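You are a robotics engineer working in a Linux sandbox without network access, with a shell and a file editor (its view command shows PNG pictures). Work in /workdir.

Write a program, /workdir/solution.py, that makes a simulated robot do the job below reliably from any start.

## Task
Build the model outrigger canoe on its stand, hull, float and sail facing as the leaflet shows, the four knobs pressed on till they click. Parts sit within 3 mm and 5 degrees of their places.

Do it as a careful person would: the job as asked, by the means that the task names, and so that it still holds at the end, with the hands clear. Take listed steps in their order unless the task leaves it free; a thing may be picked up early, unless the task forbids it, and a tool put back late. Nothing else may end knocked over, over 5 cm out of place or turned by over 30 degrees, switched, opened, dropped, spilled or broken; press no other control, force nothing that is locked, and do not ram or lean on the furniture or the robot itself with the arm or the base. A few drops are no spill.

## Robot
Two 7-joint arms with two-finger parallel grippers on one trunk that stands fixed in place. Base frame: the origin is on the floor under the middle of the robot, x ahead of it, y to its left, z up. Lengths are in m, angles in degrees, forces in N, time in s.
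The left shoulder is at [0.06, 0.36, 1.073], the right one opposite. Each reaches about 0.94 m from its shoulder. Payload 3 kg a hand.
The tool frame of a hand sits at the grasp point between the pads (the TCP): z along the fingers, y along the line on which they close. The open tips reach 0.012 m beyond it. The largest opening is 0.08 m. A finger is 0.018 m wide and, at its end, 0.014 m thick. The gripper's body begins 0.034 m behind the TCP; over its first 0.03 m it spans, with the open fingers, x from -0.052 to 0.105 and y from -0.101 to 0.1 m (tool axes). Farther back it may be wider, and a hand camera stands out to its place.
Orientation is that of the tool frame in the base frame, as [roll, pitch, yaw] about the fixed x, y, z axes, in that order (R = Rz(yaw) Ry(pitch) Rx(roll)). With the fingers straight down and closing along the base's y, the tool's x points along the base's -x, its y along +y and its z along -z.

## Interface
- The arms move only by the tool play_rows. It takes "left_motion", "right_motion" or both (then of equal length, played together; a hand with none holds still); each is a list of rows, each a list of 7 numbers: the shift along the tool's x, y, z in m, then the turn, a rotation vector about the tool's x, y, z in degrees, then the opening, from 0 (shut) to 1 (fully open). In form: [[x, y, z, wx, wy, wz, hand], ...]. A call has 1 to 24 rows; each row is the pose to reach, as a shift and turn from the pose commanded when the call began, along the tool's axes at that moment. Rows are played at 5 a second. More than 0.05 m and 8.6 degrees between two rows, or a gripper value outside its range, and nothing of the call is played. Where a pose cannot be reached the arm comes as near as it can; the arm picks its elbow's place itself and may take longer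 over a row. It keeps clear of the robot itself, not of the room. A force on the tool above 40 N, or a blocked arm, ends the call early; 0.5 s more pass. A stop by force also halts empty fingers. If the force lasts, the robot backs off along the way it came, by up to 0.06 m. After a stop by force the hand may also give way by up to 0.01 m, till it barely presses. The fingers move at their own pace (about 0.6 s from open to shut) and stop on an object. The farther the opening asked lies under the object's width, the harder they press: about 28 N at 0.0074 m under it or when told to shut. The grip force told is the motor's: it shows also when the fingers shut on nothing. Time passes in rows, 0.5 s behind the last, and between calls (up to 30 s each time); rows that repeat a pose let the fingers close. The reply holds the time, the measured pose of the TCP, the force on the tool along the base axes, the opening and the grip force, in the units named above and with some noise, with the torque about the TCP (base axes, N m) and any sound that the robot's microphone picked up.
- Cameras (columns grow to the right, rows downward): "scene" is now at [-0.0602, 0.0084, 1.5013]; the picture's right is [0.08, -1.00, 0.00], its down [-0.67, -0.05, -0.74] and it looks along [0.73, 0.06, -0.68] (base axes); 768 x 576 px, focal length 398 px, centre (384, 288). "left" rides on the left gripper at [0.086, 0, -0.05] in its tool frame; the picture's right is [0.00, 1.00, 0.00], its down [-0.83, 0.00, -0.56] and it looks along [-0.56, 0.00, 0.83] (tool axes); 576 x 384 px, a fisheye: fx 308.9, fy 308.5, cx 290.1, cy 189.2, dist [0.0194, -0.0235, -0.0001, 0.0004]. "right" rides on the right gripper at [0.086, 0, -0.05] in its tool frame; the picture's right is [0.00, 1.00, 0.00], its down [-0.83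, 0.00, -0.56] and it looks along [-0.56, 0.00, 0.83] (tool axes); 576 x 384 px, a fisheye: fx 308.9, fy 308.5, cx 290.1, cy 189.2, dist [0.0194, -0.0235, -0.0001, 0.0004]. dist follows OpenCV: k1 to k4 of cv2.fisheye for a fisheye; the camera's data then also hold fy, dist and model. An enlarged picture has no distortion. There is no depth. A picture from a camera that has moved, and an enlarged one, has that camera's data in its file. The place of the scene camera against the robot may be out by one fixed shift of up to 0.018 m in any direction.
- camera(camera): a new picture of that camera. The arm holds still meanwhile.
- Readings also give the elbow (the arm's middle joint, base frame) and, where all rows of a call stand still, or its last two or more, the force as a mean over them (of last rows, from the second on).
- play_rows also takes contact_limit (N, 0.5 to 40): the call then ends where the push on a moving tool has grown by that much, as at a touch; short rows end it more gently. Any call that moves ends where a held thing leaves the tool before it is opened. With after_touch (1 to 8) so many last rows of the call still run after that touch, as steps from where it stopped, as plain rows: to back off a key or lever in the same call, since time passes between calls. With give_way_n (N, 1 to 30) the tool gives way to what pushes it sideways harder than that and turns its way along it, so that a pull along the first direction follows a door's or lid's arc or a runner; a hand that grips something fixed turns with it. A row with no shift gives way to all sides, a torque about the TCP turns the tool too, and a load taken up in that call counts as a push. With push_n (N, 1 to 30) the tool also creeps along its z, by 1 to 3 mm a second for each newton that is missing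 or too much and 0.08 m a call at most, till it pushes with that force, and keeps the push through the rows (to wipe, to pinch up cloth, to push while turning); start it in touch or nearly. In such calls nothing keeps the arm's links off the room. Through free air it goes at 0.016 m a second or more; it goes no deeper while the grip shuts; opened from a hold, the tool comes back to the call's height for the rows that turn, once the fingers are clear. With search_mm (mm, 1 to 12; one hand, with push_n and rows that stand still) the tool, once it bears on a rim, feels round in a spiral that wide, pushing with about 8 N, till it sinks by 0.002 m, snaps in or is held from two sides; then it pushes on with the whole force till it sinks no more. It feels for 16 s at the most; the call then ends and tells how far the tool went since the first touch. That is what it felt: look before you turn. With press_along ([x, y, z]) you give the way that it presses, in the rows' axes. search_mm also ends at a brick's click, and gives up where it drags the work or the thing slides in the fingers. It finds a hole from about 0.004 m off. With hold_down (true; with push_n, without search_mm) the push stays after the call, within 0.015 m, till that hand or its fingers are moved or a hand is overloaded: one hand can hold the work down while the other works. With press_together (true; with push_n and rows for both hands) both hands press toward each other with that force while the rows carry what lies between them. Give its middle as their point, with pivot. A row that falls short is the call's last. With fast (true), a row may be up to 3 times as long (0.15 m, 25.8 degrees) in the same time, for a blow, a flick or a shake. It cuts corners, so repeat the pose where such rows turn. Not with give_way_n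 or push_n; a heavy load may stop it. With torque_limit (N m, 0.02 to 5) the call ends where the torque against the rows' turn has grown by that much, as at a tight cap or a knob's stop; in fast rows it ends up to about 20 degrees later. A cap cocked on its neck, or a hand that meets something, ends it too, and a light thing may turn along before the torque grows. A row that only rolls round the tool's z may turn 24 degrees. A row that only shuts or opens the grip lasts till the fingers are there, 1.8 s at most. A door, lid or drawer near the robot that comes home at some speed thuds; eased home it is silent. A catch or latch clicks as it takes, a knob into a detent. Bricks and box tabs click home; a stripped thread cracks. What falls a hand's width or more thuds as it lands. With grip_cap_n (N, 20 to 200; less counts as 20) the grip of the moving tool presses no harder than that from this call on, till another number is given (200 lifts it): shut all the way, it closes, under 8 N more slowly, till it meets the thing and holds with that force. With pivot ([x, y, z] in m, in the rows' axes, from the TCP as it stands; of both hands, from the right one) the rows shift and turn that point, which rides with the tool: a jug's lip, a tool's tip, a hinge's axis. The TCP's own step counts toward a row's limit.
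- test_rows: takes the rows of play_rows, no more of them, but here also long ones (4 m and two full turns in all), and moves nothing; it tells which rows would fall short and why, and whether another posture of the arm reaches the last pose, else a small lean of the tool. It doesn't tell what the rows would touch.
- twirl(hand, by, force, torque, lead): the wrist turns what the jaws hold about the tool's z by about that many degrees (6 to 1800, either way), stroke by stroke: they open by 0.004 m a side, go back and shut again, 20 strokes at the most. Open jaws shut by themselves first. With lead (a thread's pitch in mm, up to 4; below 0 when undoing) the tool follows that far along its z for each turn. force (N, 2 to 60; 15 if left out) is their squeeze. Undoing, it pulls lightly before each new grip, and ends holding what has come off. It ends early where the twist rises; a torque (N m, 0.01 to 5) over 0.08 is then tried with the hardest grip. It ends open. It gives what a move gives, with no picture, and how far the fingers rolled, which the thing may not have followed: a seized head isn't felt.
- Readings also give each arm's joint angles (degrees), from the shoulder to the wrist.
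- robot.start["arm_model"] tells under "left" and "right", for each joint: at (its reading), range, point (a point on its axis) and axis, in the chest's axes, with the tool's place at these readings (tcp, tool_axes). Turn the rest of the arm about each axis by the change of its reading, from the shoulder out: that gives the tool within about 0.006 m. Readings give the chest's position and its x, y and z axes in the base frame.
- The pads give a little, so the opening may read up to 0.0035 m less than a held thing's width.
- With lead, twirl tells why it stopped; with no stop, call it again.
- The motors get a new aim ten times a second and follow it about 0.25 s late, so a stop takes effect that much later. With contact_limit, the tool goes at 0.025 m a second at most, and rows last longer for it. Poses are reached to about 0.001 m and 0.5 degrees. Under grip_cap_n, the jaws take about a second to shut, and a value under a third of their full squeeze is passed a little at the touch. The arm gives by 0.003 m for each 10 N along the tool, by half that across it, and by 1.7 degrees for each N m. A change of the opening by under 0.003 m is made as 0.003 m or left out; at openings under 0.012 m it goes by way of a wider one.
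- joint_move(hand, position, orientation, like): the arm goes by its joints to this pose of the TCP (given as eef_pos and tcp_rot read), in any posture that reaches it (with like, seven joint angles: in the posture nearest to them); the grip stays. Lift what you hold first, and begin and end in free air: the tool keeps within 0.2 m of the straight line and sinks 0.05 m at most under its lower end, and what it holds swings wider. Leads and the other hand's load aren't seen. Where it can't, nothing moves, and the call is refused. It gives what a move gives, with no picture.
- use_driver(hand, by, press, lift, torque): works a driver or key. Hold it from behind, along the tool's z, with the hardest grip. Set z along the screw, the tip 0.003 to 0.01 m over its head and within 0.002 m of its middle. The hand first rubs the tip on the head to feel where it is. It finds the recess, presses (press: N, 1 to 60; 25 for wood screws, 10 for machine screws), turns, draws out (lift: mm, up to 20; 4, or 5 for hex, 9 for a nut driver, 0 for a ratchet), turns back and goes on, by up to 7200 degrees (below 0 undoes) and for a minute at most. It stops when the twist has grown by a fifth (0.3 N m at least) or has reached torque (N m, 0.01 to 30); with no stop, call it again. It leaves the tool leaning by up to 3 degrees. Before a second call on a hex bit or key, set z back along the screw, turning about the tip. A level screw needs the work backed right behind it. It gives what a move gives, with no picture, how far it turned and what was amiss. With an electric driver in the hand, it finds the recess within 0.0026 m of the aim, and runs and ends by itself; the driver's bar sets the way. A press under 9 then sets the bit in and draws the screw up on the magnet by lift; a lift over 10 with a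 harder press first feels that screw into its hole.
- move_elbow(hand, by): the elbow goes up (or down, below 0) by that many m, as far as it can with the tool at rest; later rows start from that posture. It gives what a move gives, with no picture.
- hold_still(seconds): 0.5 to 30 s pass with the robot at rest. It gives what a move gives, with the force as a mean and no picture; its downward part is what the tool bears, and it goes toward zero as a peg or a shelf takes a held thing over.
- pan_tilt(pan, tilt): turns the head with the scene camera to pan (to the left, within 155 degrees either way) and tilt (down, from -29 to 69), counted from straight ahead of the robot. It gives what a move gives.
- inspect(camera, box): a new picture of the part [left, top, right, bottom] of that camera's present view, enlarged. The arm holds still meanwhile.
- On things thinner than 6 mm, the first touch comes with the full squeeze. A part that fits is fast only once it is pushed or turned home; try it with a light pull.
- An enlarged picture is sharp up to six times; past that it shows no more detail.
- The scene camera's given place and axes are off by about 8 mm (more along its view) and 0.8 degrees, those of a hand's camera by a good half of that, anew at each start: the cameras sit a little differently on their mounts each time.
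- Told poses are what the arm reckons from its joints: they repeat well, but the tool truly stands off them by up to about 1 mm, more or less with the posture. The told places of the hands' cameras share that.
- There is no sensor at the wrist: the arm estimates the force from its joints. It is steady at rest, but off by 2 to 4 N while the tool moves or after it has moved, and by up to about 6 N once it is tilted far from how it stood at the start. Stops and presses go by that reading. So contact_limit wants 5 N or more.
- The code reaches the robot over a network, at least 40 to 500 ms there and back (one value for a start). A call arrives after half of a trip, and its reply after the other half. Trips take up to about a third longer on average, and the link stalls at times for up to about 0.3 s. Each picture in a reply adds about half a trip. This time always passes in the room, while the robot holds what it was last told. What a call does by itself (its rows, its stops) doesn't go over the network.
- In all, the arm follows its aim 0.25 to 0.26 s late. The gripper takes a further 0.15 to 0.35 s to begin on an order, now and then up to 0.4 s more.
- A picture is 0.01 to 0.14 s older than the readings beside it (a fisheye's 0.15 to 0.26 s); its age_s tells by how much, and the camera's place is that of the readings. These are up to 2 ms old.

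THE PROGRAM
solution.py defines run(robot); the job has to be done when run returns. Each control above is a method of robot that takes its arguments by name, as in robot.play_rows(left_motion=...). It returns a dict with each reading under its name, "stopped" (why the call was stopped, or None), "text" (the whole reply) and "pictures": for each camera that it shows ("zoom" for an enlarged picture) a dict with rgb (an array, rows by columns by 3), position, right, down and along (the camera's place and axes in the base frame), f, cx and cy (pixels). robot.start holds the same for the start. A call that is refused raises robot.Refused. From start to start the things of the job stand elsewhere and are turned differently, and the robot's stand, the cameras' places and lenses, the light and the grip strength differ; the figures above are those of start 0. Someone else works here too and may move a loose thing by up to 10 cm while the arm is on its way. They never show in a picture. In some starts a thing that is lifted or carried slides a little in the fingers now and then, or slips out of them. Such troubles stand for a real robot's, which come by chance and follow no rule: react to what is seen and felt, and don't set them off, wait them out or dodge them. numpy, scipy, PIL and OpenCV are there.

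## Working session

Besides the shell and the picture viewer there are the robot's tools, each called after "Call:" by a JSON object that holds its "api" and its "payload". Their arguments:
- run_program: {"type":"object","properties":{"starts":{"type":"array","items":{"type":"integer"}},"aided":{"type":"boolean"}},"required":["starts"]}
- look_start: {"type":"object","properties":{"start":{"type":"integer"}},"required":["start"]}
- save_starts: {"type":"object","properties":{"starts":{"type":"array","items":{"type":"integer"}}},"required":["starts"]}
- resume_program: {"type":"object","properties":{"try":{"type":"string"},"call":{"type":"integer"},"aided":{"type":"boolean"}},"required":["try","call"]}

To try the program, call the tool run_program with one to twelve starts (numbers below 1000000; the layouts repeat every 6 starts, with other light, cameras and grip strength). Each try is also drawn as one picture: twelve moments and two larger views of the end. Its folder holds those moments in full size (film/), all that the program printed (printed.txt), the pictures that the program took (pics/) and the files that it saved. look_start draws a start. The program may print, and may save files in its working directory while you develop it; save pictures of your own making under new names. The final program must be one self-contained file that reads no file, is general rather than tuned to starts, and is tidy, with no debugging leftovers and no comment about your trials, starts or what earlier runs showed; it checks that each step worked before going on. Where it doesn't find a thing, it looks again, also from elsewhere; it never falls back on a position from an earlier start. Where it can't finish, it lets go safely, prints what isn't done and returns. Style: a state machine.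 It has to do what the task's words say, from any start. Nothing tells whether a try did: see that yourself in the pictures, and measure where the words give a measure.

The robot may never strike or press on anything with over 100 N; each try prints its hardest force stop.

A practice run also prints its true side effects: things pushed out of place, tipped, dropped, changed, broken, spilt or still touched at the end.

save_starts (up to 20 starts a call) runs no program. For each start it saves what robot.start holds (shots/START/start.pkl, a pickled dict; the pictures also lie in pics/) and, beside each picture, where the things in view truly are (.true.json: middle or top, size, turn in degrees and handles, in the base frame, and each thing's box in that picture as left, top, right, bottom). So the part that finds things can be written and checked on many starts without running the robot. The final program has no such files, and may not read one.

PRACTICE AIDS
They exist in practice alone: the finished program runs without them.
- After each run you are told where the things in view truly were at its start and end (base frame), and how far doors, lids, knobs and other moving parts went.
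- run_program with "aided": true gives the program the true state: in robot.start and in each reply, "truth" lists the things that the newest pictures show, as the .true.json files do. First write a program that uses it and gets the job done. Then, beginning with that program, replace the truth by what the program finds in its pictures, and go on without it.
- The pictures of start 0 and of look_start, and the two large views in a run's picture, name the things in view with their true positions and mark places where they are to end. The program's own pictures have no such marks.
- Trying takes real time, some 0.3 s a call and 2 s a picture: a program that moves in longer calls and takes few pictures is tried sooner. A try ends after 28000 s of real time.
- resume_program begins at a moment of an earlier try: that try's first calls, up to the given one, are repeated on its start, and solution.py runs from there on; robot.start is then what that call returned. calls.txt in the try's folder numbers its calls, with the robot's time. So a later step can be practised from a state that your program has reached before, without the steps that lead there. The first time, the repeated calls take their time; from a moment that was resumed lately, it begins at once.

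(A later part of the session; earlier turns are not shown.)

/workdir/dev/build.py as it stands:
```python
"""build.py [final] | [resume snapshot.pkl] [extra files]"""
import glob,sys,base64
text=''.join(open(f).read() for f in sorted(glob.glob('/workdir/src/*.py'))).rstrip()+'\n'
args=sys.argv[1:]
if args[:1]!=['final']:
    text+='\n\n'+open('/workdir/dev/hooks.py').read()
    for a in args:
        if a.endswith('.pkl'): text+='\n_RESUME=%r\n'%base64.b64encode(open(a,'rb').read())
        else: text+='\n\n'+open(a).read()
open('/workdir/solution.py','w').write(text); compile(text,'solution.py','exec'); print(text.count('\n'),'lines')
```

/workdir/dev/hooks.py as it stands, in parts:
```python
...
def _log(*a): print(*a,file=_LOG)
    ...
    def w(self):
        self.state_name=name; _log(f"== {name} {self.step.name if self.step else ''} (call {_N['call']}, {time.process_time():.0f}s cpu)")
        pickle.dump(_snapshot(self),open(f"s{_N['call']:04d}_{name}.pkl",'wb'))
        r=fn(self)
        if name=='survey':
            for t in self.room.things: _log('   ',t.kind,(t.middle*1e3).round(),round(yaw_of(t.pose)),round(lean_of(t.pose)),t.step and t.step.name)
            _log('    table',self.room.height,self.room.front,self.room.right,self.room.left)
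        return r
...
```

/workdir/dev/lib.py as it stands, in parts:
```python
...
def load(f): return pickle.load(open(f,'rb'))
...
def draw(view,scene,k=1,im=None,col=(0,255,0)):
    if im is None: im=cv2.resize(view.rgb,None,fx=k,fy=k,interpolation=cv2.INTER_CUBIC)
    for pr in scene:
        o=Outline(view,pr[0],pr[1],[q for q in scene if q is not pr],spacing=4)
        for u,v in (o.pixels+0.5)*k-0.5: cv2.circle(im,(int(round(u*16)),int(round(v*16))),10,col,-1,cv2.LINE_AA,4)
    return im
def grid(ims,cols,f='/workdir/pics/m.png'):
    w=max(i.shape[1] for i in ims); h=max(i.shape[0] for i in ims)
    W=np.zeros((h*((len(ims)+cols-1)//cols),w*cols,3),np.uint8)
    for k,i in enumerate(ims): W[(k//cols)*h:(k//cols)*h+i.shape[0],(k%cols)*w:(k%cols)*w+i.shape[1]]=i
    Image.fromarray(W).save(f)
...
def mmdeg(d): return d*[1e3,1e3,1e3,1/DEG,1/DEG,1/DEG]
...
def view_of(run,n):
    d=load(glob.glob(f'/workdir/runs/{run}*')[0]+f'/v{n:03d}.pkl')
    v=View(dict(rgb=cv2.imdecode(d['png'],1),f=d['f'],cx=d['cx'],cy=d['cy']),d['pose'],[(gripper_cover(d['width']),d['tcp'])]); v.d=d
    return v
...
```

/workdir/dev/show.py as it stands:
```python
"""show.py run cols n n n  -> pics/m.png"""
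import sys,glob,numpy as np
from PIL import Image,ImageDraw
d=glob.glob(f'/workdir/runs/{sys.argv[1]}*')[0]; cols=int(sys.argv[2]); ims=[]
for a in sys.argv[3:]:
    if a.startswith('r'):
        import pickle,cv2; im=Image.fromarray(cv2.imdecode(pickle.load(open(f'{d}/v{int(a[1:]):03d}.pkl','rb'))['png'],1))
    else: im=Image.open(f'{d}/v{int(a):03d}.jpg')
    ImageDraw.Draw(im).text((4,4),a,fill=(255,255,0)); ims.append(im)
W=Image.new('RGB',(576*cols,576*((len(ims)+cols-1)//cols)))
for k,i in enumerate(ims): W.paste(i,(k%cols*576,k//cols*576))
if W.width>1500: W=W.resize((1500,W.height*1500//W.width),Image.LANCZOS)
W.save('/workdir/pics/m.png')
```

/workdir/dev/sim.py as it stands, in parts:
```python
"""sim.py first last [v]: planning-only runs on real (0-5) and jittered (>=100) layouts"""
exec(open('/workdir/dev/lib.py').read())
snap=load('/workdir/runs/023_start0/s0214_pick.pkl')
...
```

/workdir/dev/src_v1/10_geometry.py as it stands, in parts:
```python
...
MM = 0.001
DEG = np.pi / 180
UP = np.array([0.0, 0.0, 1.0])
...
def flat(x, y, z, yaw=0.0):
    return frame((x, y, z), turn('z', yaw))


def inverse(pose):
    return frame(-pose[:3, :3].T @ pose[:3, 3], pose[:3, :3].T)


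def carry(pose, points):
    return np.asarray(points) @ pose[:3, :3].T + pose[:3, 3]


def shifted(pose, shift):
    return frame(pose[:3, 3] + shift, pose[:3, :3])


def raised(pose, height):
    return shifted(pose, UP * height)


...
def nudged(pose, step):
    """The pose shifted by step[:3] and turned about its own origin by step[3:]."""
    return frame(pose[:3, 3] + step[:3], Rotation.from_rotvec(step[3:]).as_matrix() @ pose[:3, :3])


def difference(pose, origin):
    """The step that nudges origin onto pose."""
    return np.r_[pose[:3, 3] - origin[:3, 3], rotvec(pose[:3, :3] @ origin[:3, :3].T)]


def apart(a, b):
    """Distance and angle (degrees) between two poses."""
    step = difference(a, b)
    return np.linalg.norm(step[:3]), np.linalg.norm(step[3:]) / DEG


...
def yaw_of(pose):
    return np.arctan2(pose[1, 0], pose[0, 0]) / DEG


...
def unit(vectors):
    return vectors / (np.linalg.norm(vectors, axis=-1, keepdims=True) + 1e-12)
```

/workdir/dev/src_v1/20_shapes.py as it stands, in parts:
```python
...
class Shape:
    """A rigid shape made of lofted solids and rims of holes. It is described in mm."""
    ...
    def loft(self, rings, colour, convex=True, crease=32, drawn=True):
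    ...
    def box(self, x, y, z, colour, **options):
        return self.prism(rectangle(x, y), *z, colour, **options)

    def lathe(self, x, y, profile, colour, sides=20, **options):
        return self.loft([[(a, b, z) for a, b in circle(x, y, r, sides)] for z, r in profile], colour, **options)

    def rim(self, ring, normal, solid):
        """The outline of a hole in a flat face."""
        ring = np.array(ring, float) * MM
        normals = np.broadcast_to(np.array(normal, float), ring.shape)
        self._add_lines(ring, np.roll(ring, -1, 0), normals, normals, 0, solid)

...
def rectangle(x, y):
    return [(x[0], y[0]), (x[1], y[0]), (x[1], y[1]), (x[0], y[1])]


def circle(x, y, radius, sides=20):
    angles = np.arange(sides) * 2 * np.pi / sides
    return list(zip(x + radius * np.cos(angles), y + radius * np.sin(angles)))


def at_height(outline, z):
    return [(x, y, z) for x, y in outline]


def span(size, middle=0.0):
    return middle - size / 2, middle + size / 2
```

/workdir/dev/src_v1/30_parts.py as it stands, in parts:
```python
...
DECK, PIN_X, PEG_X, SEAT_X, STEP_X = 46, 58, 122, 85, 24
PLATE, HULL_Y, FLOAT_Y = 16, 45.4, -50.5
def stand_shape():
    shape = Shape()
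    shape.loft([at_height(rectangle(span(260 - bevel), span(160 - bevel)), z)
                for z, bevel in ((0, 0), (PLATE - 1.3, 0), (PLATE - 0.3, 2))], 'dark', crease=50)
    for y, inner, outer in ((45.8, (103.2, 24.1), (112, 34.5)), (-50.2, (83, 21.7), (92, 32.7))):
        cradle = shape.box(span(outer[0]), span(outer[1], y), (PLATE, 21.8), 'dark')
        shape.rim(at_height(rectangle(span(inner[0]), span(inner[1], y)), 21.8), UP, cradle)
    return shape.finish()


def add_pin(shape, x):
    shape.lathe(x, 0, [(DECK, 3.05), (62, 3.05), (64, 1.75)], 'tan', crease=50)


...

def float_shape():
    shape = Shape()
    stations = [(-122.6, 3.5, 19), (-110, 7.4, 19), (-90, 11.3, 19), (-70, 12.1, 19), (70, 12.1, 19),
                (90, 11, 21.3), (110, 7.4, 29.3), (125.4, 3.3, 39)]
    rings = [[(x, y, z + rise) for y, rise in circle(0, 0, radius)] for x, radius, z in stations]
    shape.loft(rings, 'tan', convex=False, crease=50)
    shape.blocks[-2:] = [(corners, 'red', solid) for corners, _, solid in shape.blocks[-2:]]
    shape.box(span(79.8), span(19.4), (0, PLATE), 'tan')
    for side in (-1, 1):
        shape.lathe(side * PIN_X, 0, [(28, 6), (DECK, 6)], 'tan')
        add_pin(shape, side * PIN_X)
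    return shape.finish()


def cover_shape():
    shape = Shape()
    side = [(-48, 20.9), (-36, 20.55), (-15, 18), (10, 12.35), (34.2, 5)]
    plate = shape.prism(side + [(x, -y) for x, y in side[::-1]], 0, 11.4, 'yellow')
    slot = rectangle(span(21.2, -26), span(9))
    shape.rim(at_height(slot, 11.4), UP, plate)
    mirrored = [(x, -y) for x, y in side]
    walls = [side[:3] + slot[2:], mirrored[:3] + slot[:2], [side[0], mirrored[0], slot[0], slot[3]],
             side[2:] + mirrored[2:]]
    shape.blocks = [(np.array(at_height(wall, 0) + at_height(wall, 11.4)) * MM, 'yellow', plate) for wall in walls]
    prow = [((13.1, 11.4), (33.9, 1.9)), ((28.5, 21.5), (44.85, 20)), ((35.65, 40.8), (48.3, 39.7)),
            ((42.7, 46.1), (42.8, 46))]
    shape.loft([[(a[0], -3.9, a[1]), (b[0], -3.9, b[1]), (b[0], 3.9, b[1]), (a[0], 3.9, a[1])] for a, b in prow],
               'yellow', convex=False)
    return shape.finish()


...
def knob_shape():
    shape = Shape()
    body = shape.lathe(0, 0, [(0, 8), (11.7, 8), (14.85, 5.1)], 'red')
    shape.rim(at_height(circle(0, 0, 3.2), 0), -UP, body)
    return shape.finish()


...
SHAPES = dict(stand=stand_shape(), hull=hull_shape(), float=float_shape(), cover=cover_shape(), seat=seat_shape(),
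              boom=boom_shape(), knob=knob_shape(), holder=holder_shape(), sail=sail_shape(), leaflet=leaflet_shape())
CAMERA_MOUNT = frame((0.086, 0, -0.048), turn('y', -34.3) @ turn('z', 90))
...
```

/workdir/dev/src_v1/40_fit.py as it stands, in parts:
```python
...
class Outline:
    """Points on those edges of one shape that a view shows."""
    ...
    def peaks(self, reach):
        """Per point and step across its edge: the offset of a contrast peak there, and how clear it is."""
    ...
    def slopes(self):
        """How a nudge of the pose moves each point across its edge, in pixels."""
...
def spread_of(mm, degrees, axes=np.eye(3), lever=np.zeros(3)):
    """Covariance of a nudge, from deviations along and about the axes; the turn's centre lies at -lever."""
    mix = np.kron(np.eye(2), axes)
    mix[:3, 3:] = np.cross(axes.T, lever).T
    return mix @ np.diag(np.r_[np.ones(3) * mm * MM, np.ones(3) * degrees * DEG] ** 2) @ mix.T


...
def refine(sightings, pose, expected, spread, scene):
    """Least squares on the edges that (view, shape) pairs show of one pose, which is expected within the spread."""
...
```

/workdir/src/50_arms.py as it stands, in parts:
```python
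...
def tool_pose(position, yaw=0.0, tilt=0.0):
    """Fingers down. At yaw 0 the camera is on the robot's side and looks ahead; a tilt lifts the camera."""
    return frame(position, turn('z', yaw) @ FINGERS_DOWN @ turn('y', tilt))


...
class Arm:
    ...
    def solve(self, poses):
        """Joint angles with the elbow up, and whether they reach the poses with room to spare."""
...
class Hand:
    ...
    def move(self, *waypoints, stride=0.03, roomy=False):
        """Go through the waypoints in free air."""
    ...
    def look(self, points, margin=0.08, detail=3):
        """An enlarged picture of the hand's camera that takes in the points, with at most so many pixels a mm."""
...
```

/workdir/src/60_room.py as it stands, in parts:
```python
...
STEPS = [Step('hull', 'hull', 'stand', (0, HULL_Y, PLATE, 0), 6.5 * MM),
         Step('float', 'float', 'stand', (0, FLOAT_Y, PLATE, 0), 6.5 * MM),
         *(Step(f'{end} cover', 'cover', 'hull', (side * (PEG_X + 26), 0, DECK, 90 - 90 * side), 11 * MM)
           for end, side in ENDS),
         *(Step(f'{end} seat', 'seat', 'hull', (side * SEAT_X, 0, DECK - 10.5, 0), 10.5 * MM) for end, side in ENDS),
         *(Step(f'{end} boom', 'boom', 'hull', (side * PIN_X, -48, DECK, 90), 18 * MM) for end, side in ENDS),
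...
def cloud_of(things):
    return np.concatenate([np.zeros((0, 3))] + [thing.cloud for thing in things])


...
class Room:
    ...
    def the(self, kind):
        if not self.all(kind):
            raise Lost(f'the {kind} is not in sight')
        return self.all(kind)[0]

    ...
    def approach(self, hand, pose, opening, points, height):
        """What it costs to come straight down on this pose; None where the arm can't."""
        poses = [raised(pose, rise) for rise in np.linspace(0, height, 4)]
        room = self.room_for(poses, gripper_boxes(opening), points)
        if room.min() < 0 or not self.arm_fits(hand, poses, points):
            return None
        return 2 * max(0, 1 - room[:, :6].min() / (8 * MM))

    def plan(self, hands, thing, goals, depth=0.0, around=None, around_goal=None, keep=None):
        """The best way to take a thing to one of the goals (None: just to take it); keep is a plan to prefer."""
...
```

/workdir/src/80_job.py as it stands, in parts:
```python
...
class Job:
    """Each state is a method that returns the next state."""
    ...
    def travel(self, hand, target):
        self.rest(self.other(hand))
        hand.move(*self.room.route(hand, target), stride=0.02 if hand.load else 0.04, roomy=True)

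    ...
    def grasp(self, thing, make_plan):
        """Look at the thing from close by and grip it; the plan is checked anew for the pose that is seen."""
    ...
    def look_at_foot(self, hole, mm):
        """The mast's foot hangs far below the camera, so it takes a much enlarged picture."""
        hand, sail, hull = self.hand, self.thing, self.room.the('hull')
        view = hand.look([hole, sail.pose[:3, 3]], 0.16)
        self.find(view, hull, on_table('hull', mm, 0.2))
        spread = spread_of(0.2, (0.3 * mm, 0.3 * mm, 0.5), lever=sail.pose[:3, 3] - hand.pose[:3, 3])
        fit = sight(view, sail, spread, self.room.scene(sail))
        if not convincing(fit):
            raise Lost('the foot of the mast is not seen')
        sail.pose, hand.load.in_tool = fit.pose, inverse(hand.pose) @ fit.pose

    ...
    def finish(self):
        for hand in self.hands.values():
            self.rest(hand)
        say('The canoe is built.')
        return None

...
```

```bash
cd /workdir && cat > dev/x.py <<'EOF'
def _tour(job,targets):
    room=job.room
    for p,azs,tilt,dist in targets:
        for az in azs:
            R=tool_pose((0,0,0),az,tilt); cam=R@CAMERA_MOUNT
            pose=shifted(R,np.array(p)-cam[:3,2]*dist-cam[:3,3])
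            for hand in sorted(job.hands.values(),key=lambda h:abs(h.arm.solve(pose[None])[0][0,6])):
                hand.opening=0.08
                if room.approach(hand,pose,0.08,cloud_of(room.things),0.03) is None: continue
                try: job.travel(hand,pose)
                except Trouble as t: _log(t); continue
                hand.look(np.array(p)+np.array(list(itertools.product((-1,1),repeat=3)))*(0.1,0.1,0),0,20)
                hand.look(np.array(p)+np.array(list(itertools.product((-1,1),repeat=3)))*(0.035,0.035,0),0,20)
                break
def _go(self):
    room=self.room; F=room.the('float'); S=room.the('stand')
    T=[]
    for x in (-0.085,0.085):
        T+=[(carry(F.pose,(x,0,0.03)),range(-135,181,45),0,0.21),(carry(F.pose,(x,0,0.03)),(-60,0,60),30,0.2)]
    _tour(self,T)
    self.step=STEPS[1]; F.step=None; L,R=self.hands['left'],self.hands['right']
    self.thing=F
    self.grasp(F,lambda keep: room.plan([L],F,[None],keep=keep)); L.move(raised(L.pose,0.03),stride=0.01)
    self.travel(L,flat(0.62,0.14,0.95,0)@inverse(L.load.in_tool))
    for x,tilt,z in ((0.62,50,0),(0.54,50,0),(0.70,50,0),(0.62,70,0),(0.62,20,0)):
        Rr=tool_pose((0,0,0),90,tilt); cam=Rr@CAMERA_MOUNT; p=np.array((x,0.14,0.98))
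        pose=shifted(Rr,p-cam[:3,2]*0.3-cam[:3,3]); R.opening=0.08
        if not R.arm.solve(pose[None])[1][0]: _log('no ik'); continue
        R.move(pose,roomy=True)
        for c,m in ((0,0.13),(-0.08,0.05),(0.08,0.05)): R.look(carry(F.pose,[(c-m,0,0.03),(c+m,0,0.03)]),0.02,20)
Job.choose=_go
EOF
python3 dev/build.py runs/029_start15/s0078_choose.pkl dev/x.py
```

```text
1830 lines
```

Call:
{"api": "resume_program", "payload": {"try": "029_start15", "call": 78}}

```text
start 15: the program ran to its end; ended at 313 s after 141 calls; force stops 0; side effects: cn float is still touched; picture: runs/031_start15/film.png
truly, at the start (base frame, m): canoe stand middle [0.808, 0.098, 0.751], turned -98.0 degrees; canoe hull middle [0.662, 0.077, 0.772], turned -91.0 degrees; outrigger float middle [0.843, 0.27, 0.772], turned -2.0 degrees; canoe sail middle [0.89, -0.255, 0.859], turned 152.0 degrees; deck cover middle [0.823, 0.354, 0.763], turned -171.0 degrees; canoe seat middle [0.615, 0.337, 0.749], turned -80.0 degrees; cross boom middle [0.871, -0.082, 0.745], turned 0.0 degrees; deck cover middle [0.722, 0.469, 0.763], turned 18.0 degrees; canoe seat middle [0.825, 0.444, 0.749], turned -130.0 degrees; cross boom middle [0.795, -0.151, 0.745], turned 1.0 degrees; boom knob middle [0.579, -0.17, 0.747], turned -155.0 degrees; boom knob middle [0.742, -0.293, 0.747], turned -170.0 degrees; boom knob middle [0.722, -0.078, 0.747], turned -142.0 degrees; boom knob middle [0.675, -0.148, 0.747], turned 158.0 degrees; mast holder middle [0.836, -0.226, 0.756], turned 152.0 degrees
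truly, at the end (base frame, m): canoe stand middle [0.625, 0.075, 0.751], turned -90.0 degrees; canoe hull middle [0.67, 0.075, 0.789], turned -90.0 degrees; outrigger float middle [0.621, 0.14, 0.983], turned 0.0 degrees; canoe sail middle [0.89, -0.255, 0.859], turned 152.0 degrees; deck cover middle [0.823, 0.354, 0.763], turned -171.0 degrees; canoe seat middle [0.615, 0.337, 0.749], turned -80.0 degrees; cross boom middle [0.871, -0.082, 0.745], turned 0.0 degrees; deck cover middle [0.722, 0.469, 0.763], turned 18.0 degrees; canoe seat middle [0.825, 0.444, 0.749], turned -130.0 degrees; cross boom middle [0.795, -0.151, 0.745], turned 1.0 degrees; boom knob middle [0.579, -0.17, 0.747], turned -155.0 degrees; boom knob middle [0.742, -0.293, 0.747], turned -170.0 degrees; boom knob middle [0.722, -0.078, 0.747], turned -142.0 degrees; boom knob middle [0.675, -0.148, 0.747], turned 158.0 degrees
```

```bash
cd /workdir && grep -c view runs/031_start15/log.txt; grep -c joint_move runs/031_start15/log.txt; tail -32 runs/031_start15/log.txt | cut -c1-110 | grep -v play_rows | tr '\n' ';'; N=$(ls runs/031_start15/v*.pkl | wc -l); python3 dev/show.py 031 3 r$((N-14)) r$((N-13)) r$((N-12)) r$((N-5)) r$((N-4)) r$((N-3))
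```

```text
46
13
c196 279.8 joint_move l  {'hand': 'left', 'position': [0.4868, 0.4039, 1.0136], 'orientation': [-179.7, -7.7, ;c200 view 41 right f=547;c201 view 42 right f=1600;c204 view 43 right f=419;c205 view 44 right f=1188;c211 view 45 left f=292;   fit float q 0.78 c 0.76 n 283 d [-0.42 -0.3   0.05 -0.02  0.01 -0.06] sd 0.07 at [575.1  75.8 756.6] -89.9 ;c213 view 46 left f=284;   fit float q 0.76 c 0.56 n 309 d [-0.51 -0.46  0.06 -0.    0.    0.06] sd 0.06 at [574.6  75.3 756.7] -89.8 ;no ik;no ik;no ik;no ik;no ik;
```

View /workdir/pics/m.png

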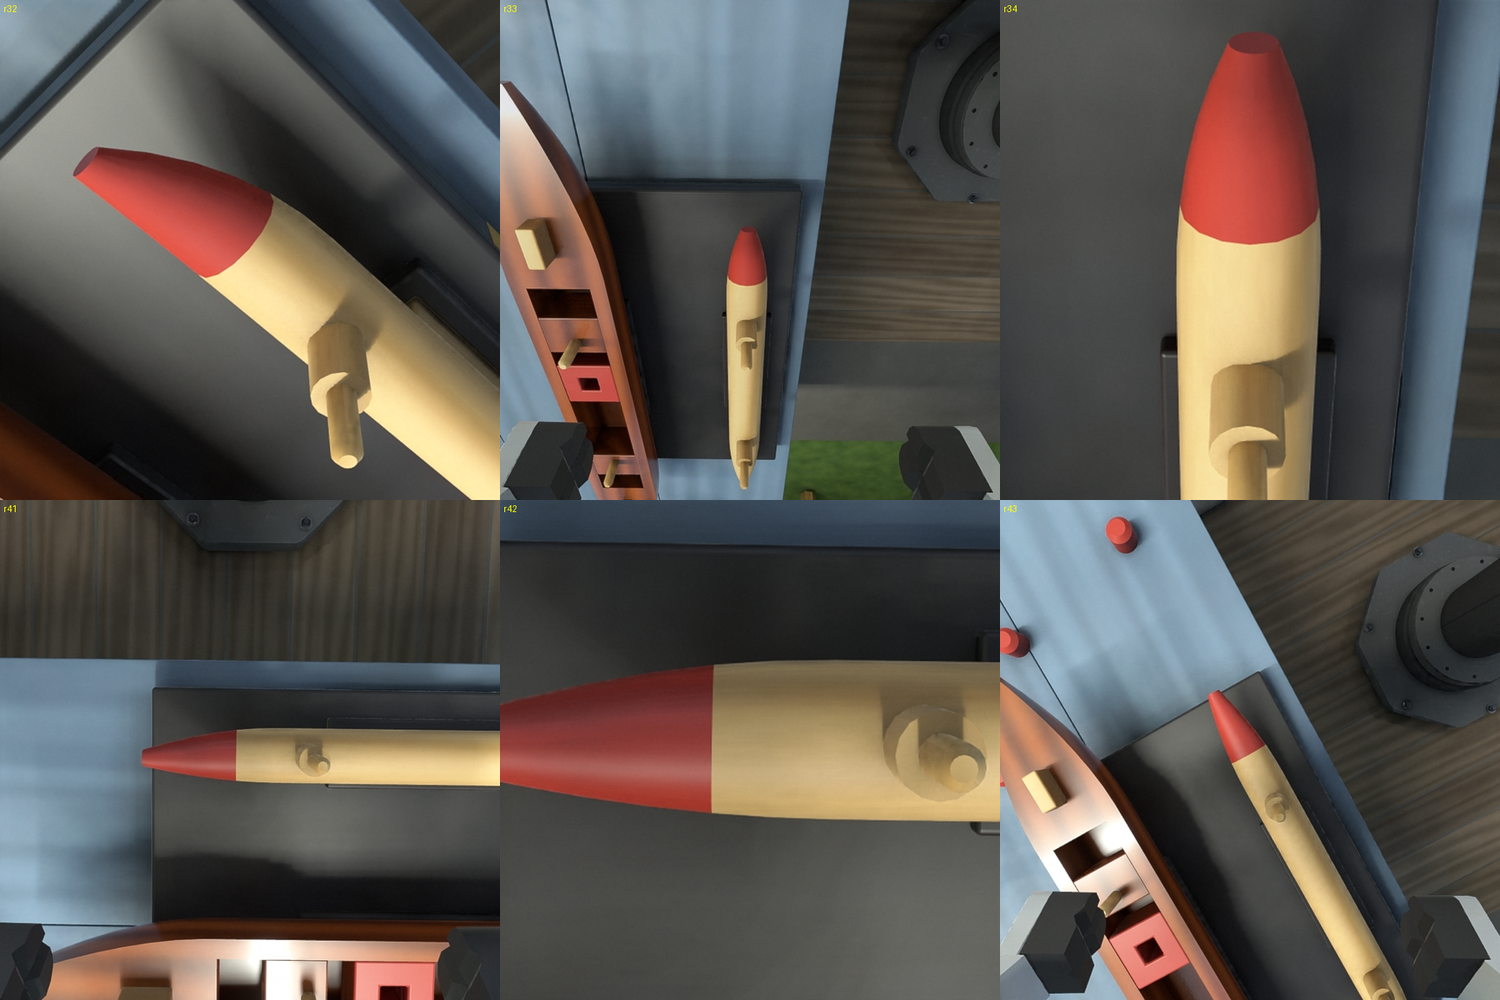

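```bash
cd /workdir && cat > dev/ba2.py <<'EOF'
exec(open('/workdir/dev/lib.py').read())
P0=dict(st_L=260,st_W=160,st_h=16,st_b=1.2,st_top=21.8,hc_y=45.5,hc_l=103,hc_w=24,hc_ol=112,hc_ow=34.5,fc_y=-50.3,fc_l=83,fc_w=21.7,fc_ol=92,fc_ow=32.7,
 f_z=19,f_r=12.1,f_rz=12.1,f_x0=-125,f_r0=3.3,f_z0=19,f_x1=-110,f_r1=7.4,f_z1=19,f_x2=-90,f_r2=11,f_z2=19,f_x3=-70,f_x4=70,f_x5=90,f_r5=11,f_z5=21.3,f_x6=110,f_r6=7.4,f_z6=29.3,f_x7=125,f_r7=3.3,f_z7=39,
 fk_l=80,fk_w=19.4,fk_h=16,fp_r=6,fp_top=46,fpin_x=58,fpin_r=3.05,fpin_z1=62,fpin_top=64,fpin_r2=1.75,
 h_deck=45.5,pin_x=58,pin_r=3.05,pin_z1=62,pin_top=64,pin_r2=1.75,peg_x=122.2,peg_l=20,peg_w=8,peg_top=56.4,in_w=31.8,sp0=75.7,sp1=94.5,hold=50.5,ms0=8,ms1=40,ms_x=24,ms_w=10.8,
 h_w1=24.2,h_w2=22,h_w3=17.45,h_w4=11.6,h_w5=4.2,h_x1=100,h_x2=125,h_x3=145,h_x4=165,h_x5=185,h_b1=7,h_b2=9.6,h_b3=13.6,h_b4=21.9,h_b5=35.4,h_e=0.62)
SIDES=12
def model(kind,P):
    globals().update(P); s=Shape()
    if kind=='stand':
        s.loft([at_height(rectangle(span(st_L-2*b),span(st_W-2*b)),z) for z,b in((0,0),(st_h-st_b,0),(st_h,st_b))],'dark',crease=50)
        for y,l,w,ol,ow in((hc_y,hc_l,hc_w,hc_ol,hc_ow),(fc_y,fc_l,fc_w,fc_ol,fc_ow)):
            i=s.box(span(ol),span(ow,y),(st_h,st_top),'dark'); s.rim(at_height(rectangle(span(l),span(w,y)),st_top),UP,i)
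    if kind=='float':
        st=[(f_x0,f_r0,f_z0),(f_x1,f_r1,f_z1),(f_x2,f_r2,f_z2),(f_x3,f_r,f_z),(f_x4,f_r,f_z),(f_x5,f_r5,f_z5),(f_x6,f_r6,f_z6),(f_x7,f_r7,f_z7)]
        rings=[[(x,y,z+c*f_rz/f_r) for y,c in circle(0,0,r,SIDES)] for x,r,z in st]
        i=s.loft(rings,'tan',convex=False,crease=50)
        r=np.array(rings[5]); s.rim(r,unit((r+np.roll(r,-1,0))/2-r.mean(0)),i)
        s.box(span(fk_l),span(fk_w),(0,fk_h),'tan')
        for e in(-1,1):
            s.lathe(e*fpin_x,0,[(26,fp_r),(fp_top,fp_r)],'tan')
            s.lathe(e*fpin_x,0,[(fp_top,fpin_r),(fpin_z1,fpin_r),(fpin_top,fpin_r2)],'tan',crease=50)
    if kind=='hull':
        st=[(h_x1,h_w1,h_b1),(h_x2,h_w2,h_b2),(h_x3,h_w3,h_b3),(h_x4,h_w4,h_b4),(h_x5,h_w5,h_b5)]
        st=[(-x,w,b) for x,w,b in st[::-1]]+st; a=np.linspace(0,np.pi,13)
        i=s.loft([[(x,w*np.sign(np.cos(t))*abs(np.cos(t))**h_e,h_deck-(h_deck-b)*abs(np.sin(t))**h_e) for t in a] for x,w,b in st],'brown',crease=45)
        for x in((-sp1,-sp0),(sp0,sp1),(-hold,ms0),(ms1,hold)): s.rim(at_height(rectangle(x,span(in_w)),h_deck),UP,i)
        s.rim(at_height(rectangle(span(ms_w,ms_x),span(ms_w)),h_deck),UP,i)
        s.box(span(99.7),span(21.4),(0,16),'brown')
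        for e in(-1,1):
            s.box(span(peg_l,e*peg_x),span(peg_w),(h_deck,peg_top),'tan')
            s.lathe(e*pin_x,0,[(h_deck,pin_r),(pin_z1,pin_r),(pin_top,pin_r2)],'tan',crease=50)
    n=[len(l) for l in s.lines]
    L=np.concatenate(s.lines); s.finish(); s.lines=L if False else s.lines
    return s
KINDS=['stand','hull','float']
views=[view_of('031',n) for n in range(1,45)]; told=[v.pose.copy() for v in views]
T0=views[0].d['things']; others=[(SHAPES[k],p) for k,p,_ in T0 if k not in KINDS]
try: st=load('/workdir/dev/ba2.pkl')
except: st=dict(corr=np.zeros((22,6)),mount=np.zeros((2,6)),poses={k:p for k,p,_ in T0 if k in KINDS},P={})
for k in P0: st['P'].setdefault(k,P0[k])
FIXED=set('st_L h_x1 h_x2 h_x3 h_x4 f_x3 f_x4 fk_l fk_w fk_h'.split())
def setviews():
    for i,(v,t) in enumerate(zip(views,told)): v.pose=nudged(t,st['corr'][i//2])@nudged(np.eye(4),st['mount'][int(v.d['side']=='right')])
def step(sig_mm):
    setviews(); P=st['P']; M={k:model(k,P) for k in KINDS}; names=[k for k in P0 if k not in FIXED]; dL={k:[] for k in KINDS}
    for j,k in enumerate(names):
        n='stand' if k[:3] in('st_','hc_','fc_') else 'float' if k[0]=='f' else 'hull'
        Q=dict(P); Q[k]+=0.003; L=model(n,Q).lines
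        if L.shape==M[n].lines.shape: dL[n].append((j,(L[:,:6]-M[n].lines[:,:6])/0.003))
    scene=[(M[k],st['poses'][k]) for k in KINDS]; iV,iO=12,12+6*22; iD=iO+18; N=iD+len(names)
    H=np.zeros((N,N)); g=np.zeros(N); res={k:np.zeros(3) for k in KINDS}
    for vi,v in enumerate(views):
        for oi,(k,pr) in enumerate(zip(KINDS,scene)):
            ppm=v.f/0.2*MM; sig=min(max(sig_mm*ppm,0.7),5)
            o=Outline(v,pr[0],pr[1],[q for q in scene if q is not pr]+others,6)
            if len(o)<8: continue
            off,cl=o.peaks(12); kk=cl*np.exp(-0.5*(off/sig)**2); w=kk.sum(1); r=(kk*off).sum(1)/(w+1e-9); w=w/(w+0.15)*o.weight
            J=o.slopes(); s=J[:,:3]; Rv=v.pose[:3,:3]; cr=np.cross(o.points-v.pose[:3,3],s)
            cols=[np.arange(6)+6*int(v.d['side']=='right'),iV+6*(vi//2)+np.arange(6),iO+6*oi+np.arange(6)]; B=[-np.c_[s@Rv,cr@Rv],-np.c_[s,cr],J]
            sl=s@pr[1][:3,:3]
            for j,dd in dL[k]:
                dp=dd[o.line,:3]*(1-o.share[:,None])+dd[o.line,3:]*o.share[:,None]
                cols.append([iD+j]); B.append(np.sum(dp*sl,1,keepdims=True))
            cols=np.concatenate(cols); B=np.hstack(B); W=w/(max(0.2*ppm,0.8)**2+0.3*sig**2)/(1+np.bincount(o.line)[o.line]/8)
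            H[np.ix_(cols,cols)]+=B.T@(B*W[:,None]); g[cols]+=B.T@(W*r); res[k]+=(w.sum(),(w*(r/ppm)**2).sum(),o.weight.sum())
    pri=np.zeros(N); x0=np.zeros(N)
    pri[:12]=np.tile([.5e-3]*3+[.2*DEG]*3,2); x0[:12]=st['mount'].ravel()
    pri[iV:iO]=np.tile([.6e-3]*3+[.1*DEG]*3,22); x0[iV:iO]=st['corr'].ravel()
    pri[iO:iD]=np.tile([2e-3,2e-3,1e-6,1e-6,1e-6,1*DEG],3); pri[iD:]=1.5
    x0[iD:]=[(P[k]-P0[k])*0.3 for k in names]; pri[iD+names.index('h_e')]=0.05
    H+=np.diag(pri**-2); g-=x0*pri**-2; dx=np.linalg.solve(H,g)
    st['mount']+=dx[:12].reshape(2,6); st['corr']+=dx[iV:iO].reshape(22,6)
    for i,k in enumerate(KINDS):
        p=nudged(st['poses'][k],dx[iO+6*i:iO+6*i+6]); st['poses'][k]=flat(*p[:2,3],0.74+0.016*(i>0),yaw_of(p))
    for j,k in enumerate(names): P[k]+=dx[iD+j]
    print(sig_mm,{k:'rms %.2f inl %.2f'%(np.sqrt(r[1]/r[0]),r[0]/r[2]) for k,r in res.items()},flush=True)
def save(): pickle.dump(st,open('/workdir/dev/ba2.pkl','wb'))
def show(ns,cols=3):
    setviews(); scene=[(model(k,st['P']),st['poses'][k]) for k in KINDS]; grid([draw(views[n-1],scene) for n in ns],cols)
def report():
    print({k:round(v,1) for k,v in st['P'].items()}); print(mmdeg(st['mount'])); print('corr rms',mmdeg(st['corr']).std(0),'mean',mmdeg(st['corr']).mean(0))
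    for k in KINDS: print(k,mmdeg(difference(inverse(st['poses']['stand'])@st['poses'][k],np.eye(4))))
EOF
cat > /tmp/r.py <<'EOF'
exec(open('/workdir/dev/ba2.py').read())
for s in (1.5,1.5,1.2,1,1,0.8,0.6,0.5,0.4,0.4): step(s)
save(); report(); show([32,34,42,8,12,20])
EOF
time python3 /tmp/r.py
```

```text
1.5 {'stand': 'rms 0.39 inl 0.89', 'hull': 'rms 0.89 inl 0.82', 'float': 'rms 0.41 inl 0.86'}
1.5 {'stand': 'rms 0.35 inl 0.90', 'hull': 'rms 0.54 inl 0.87', 'float': 'rms 0.35 inl 0.87'}
1.2 {'stand': 'rms 0.29 inl 0.89', 'hull': 'rms 0.35 inl 0.87', 'float': 'rms 0.30 inl 0.87'}
1 {'stand': 'rms 0.28 inl 0.88', 'hull': 'rms 0.26 inl 0.87', 'float': 'rms 0.27 inl 0.87'}
1 {'stand': 'rms 0.27 inl 0.88', 'hull': 'rms 0.23 inl 0.87', 'float': 'rms 0.25 inl 0.87'}
0.8 {'stand': 'rms 0.27 inl 0.86', 'hull': 'rms 0.21 inl 0.86', 'float': 'rms 0.24 inl 0.87'}
0.6 {'stand': 'rms 0.26 inl 0.83', 'hull': 'rms 0.21 inl 0.85', 'float': 'rms 0.23 inl 0.86'}
0.5 {'stand': 'rms 0.25 inl 0.80', 'hull': 'rms 0.20 inl 0.85', 'float': 'rms 0.22 inl 0.85'}
0.4 {'stand': 'rms 0.23 inl 0.77', 'hull': 'rms 0.20 inl 0.84', 'float': 'rms 0.21 inl 0.83'}
0.4 {'stand': 'rms 0.23 inl 0.77', 'hull': 'rms 0.20 inl 0.84', 'float': 'rms 0.21 inl 0.83'}
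{'st_L': 260, 'st_W': np.float64(159.5), 'st_h': np.float64(15.1), 'st_b': np.float64(1.7), 'st_top': np.float64(19.8), 'hc_y': np.float64(46.8), 'hc_l': np.float64(103.0), 'hc_w': np.float64(23.6), 'hc_ol': np.float64(112.5), 'hc_ow': np.float64(34.3), 'fc_y': np.float64(-50.1), 'fc_l': np.float64(80.6), 'fc_w': np.float64(21.1), 'fc_ol': np.float64(92.6), 'fc_ow': np.float64(32.5), 'f_z': np.float64(17.6), 'f_r': np.float64(12.2), 'f_rz': np.float64(12.0), 'f_x0': np.float64(-125.5), 'f_r0': np.float64(3.4), 'f_z0': np.float64(20.6), 'f_x1': np.float64(-109.2), 'f_r1': np.float64(7.9), 'f_z1': np.float64(19.1), 'f_x2': np.float64(-89.2), 'f_r2': np.float64(11.3), 'f_z2': np.float64(17.8), 'f_x3': -70, 'f_x4': 70, 'f_x5': np.float64(88.7), 'f_r5': np.float64(11.4), 'f_z5': np.float64(19.6), 'f_x6': np.float64(107.9), 'f_r6': np.float64(8.1), 'f_z6': np.float64(26.6), 'f_x7': np.float64(125.5), 'f_r7': np.float64(3.5), 'f_z7': np.float64(37.4), 'fk_l': 80, 'fk_w': 19.4, 'fk_h': 16, 'fp_r': np.float64(6.0), 'fp_top': np.float64(44.7), 'fpin_x': np.float64(58.1), 'fpin_r': np.float64(3.0), 'fpin_z1': np.float64(60.7), 'fpin_top': np.float64(62.8), 'fpin_r2': np.float64(1.8), 'h_deck': np.float64(44.4), 'pin_x': np.float64(58.2), 'pin_r': np.float64(3.0), 'pin_z1': np.float64(60.8), 'pin_top': np.float64(62.8), 'pin_r2': np.float64(1.8), 'peg_x': np.float64(122.5), 'peg_l': np.float64(19.9), 'peg_w': np.float64(7.7), 'peg_top': np.float64(55.4), 'in_w': np.float64(31.7), 'sp0': np.float64(75.8), 'sp1': np.float64(94.6), 'hold': np.float64(50.7), 'ms0': np.float64(8.1), 'ms1': np.float64(40.0), 'ms_x': np.float64(24.1), 'ms_w': np.float64(11.0), 'h_w1': np.float64(24.3), 'h_w2': np.float64(22.1), 'h_w3': np.float64(17.6), 'h_w4': np.float64(11.8), 'h_w5': np.float64(4.1), 'h_x1':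 100, 'h_x2': 125, 'h_x3': 145, 'h_x4': 165, 'h_x5': np.float64(185.7), 'h_b1': np.float64(5.6), 'h_b2': np.float64(7.0), 'h_b3': np.float64(12.5), 'h_b4': np.float64(20.8), 'h_b5': np.float64(34.4), 'h_e': np.float64(0.6)}
[[ 0.11   0.41   0.46   0.247 -0.059  0.189]
 [ 0.317 -0.05   0.613  0.1   -0.033  0.175]]
corr rms [0.392 0.57  0.491 0.112 0.105 0.108] mean [ 0.001  0.    -0.145  0.022  0.009 -0.   ]
stand [0. 0. 0. 0. 0. 0.]
hull [ 0.601 45.277 16.     0.     0.     0.234]
float [  0.414 -49.873  16.      0.      0.      0.171]
real	0m15.128s
user	0m14.969s
sys	0m0.344s
```

View /workdir/pics/m.png

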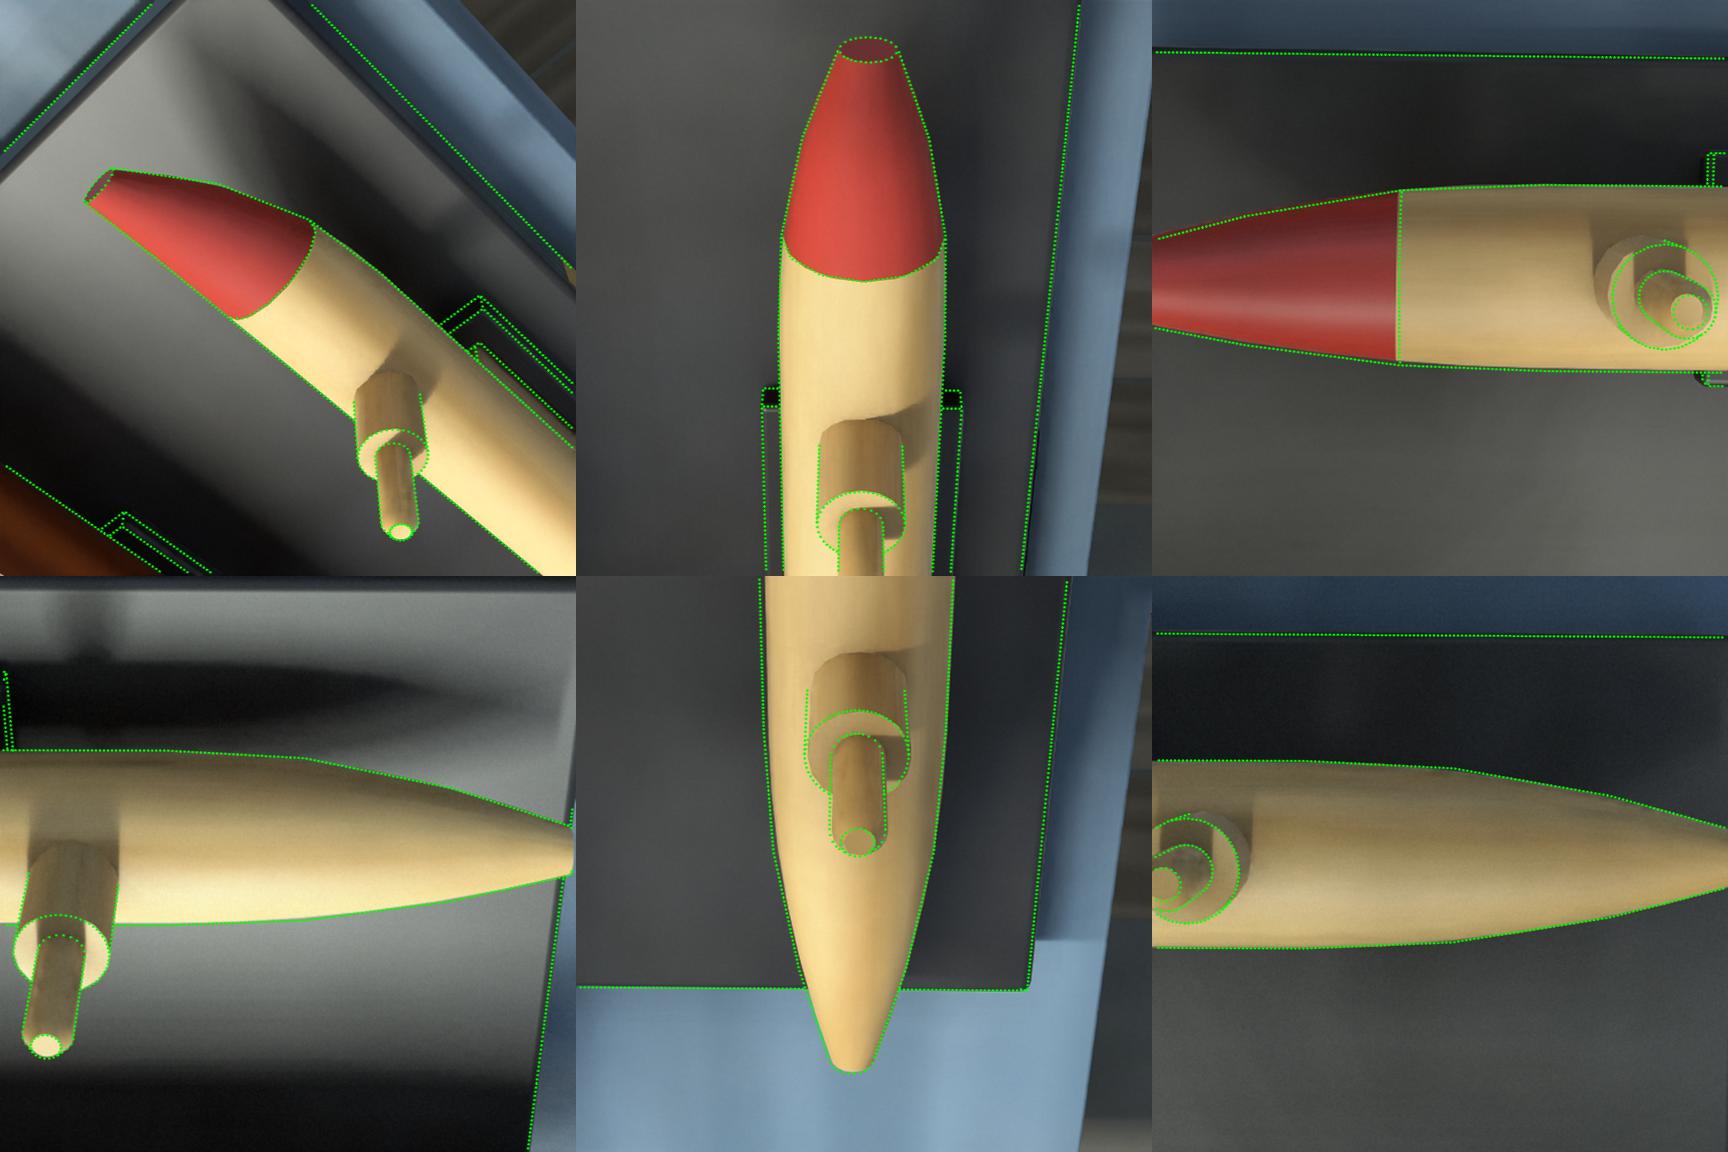

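```bash
cd /workdir && python3 - <<'EOF'
s=open('src/30_parts.py').read()
i=s.index('def float_shape'); j=s.index('def cover_shape')
s=s[:i]+'''def float_shape():
    shape = Shape()
    stations = [(-125.3, 3.4, 21.8), (-109.2, 7.9, 20.3), (-89.2, 11.3, 19), (-70, 12.1, 18.9), (70, 12.1, 18.9),
                (88.7, 11.4, 20.8), (107.9, 8.1, 27.8), (125.3, 3.5, 38.6)]
    rings = np.array([[(x, y, z + rise) for y, rise in circle(0, 0, radius, 12)] for x, radius, z in stations])
    body = shape.loft(rings, 'tan', convex=False, crease=50)
    shape.blocks[-2:] = [(corners, 'red', solid) for corners, _, solid in shape.blocks[-2:]]
    shape.rim(rings[5], unit(rings[5] + np.roll(rings[5], -1, 0) - 2 * rings[5].mean(0)), body)
    shape.box(span(79.8), span(19.4), (0, PLATE), 'tan')
    for side in (-1, 1):
        post = circle(side * PIN_X, 0, 6)
        shape.loft([[(x, y, 31 - y * y / 22) for x, y in post], at_height(post, DECK)], 'tan')
        add_pin(shape, side * PIN_X)
    return shape.finish()


'''+s[j:]
s=s.replace("((0, 0), (PLATE - 1.3, 0), (PLATE - 0.3, 2))","((0, 0), (PLATE - 1.5, 0), (PLATE, 3.2))")
s=s.replace("[(0, 8), (11.7, 8), (14.85, 5.1)], 'red')","[(0, 8), (11.7, 8), (14.85, 5.1)], 'red')")
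open('src/30_parts.py','w').write(s)
EOF
cat > /tmp/r.py <<'EOF'
exec(open('/workdir/dev/lib.py').read())
for s in range(12,18):
    run=f'029_start{s}'; out={}
    for n in range(7,70):
        if not os.path.exists(f'/workdir/runs/{run}/v{n:03d}.pkl'): break
        v=view_of(run,n)
        if len(v.d['fits'])>3: continue
        for k,p,(e,sp) in v.d['fits'][:1]:
            if abs(p[2,3]-0.74)>0.001 or k in('knob','seat'): continue
            sc=[(SHAPES[a],q) for a,q,_ in v.d['things'] if not(a==k and apart(q,p)[0]<0.02)]
            f=refine([(v,SHAPES[k])],p,p,spread_of([3,3,3],[0.03,0.03,2]),sc); f=refine([(v,SHAPES[k])],f.pose,p,spread_of([3,3,3],[0.03,0.03,2]),sc)
            out.setdefault((v.d['side'][0],k),[]).append('%.1f(%.2f)'%(f.pose[2,3]*1e3-740,f.quality))
    print(s,' | '.join(f'{a} {k} '+' '.join(x[:4]) for (a,k),x in sorted(out.items())))
EOF
python3 /tmp/r.py
```

```text
12 l float -3.3(0.86) -2.6(0.86) | l stand 0.6(0.60) 1.7(0.64) -1.4(0.68) | r float -4.1(0.23) -3.5(0.22) -2.5(0.21) -10.2(0.21) | r hull -0.9(0.88) 0.5(0.88) | r stand -0.7(0.68) -0.1(0.73)
13 l stand -0.1(0.59) -1.6(0.58) | r hull -0.8(0.86) -1.2(0.85)
14 l cover -0.0(0.87) 0.9(0.79) -1.6(0.81) -1.2(0.77) | l float -1.1(0.91) -2.1(0.90) -1.0(0.91) -1.6(0.88) | l stand 0.8(0.64) -1.2(0.67) -0.6(0.72) | r boom 0.9(0.88) 0.7(0.87) -1.4(0.86) | r hull -0.5(0.82) 0.2(0.81) -0.9(0.82) -0.7(0.85) | r stand -0.1(0.63)
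15 l cover 0.2(0.87) -0.2(0.64) 0.2(0.84) 0.1(0.83) | l float -1.5(0.83) 0.8(0.76) | l stand 0.4(0.63) 1.2(0.62) -0.3(0.68) | r hull -0.9(0.86) 0.8(0.86) | r stand -0.7(0.69)
16 l cover -1.4(0.86) -0.7(0.85) -1.5(0.89) -0.5(0.88) | l float 0.1(0.82) -0.8(0.83) | l stand -0.4(0.64) 0.3(0.59) -0.6(0.62) | r boom -0.5(0.89) -0.8(0.87) -1.3(0.89) | r hull -1.2(0.81) -0.5(0.77) | r stand -0.8(0.65)
17 l cover -0.9(0.84) -0.7(0.81) -0.6(0.84) 0.1(0.85) | l float -1.0(0.88) -0.7(0.87) | l stand -0.6(0.67) -1.0(0.65) -0.7(0.71) | r hull -0.6(0.82) -0.6(0.83) | r stand -0.3(0.62) -0.6(0.65)
```

```bash
cd /workdir && echo "MOST_TROUBLES=2" > dev/x.py && sed -i 's/view = hand.look(\[hole, sail.pose\[:3, 3\]\], 0.16)/view = hand.look([hole, sail.pose[:3, 3]], 0.16, detail=5)/' src/80_job.py && python3 dev/build.py dev/x.py
```

```text
1800 lines
```

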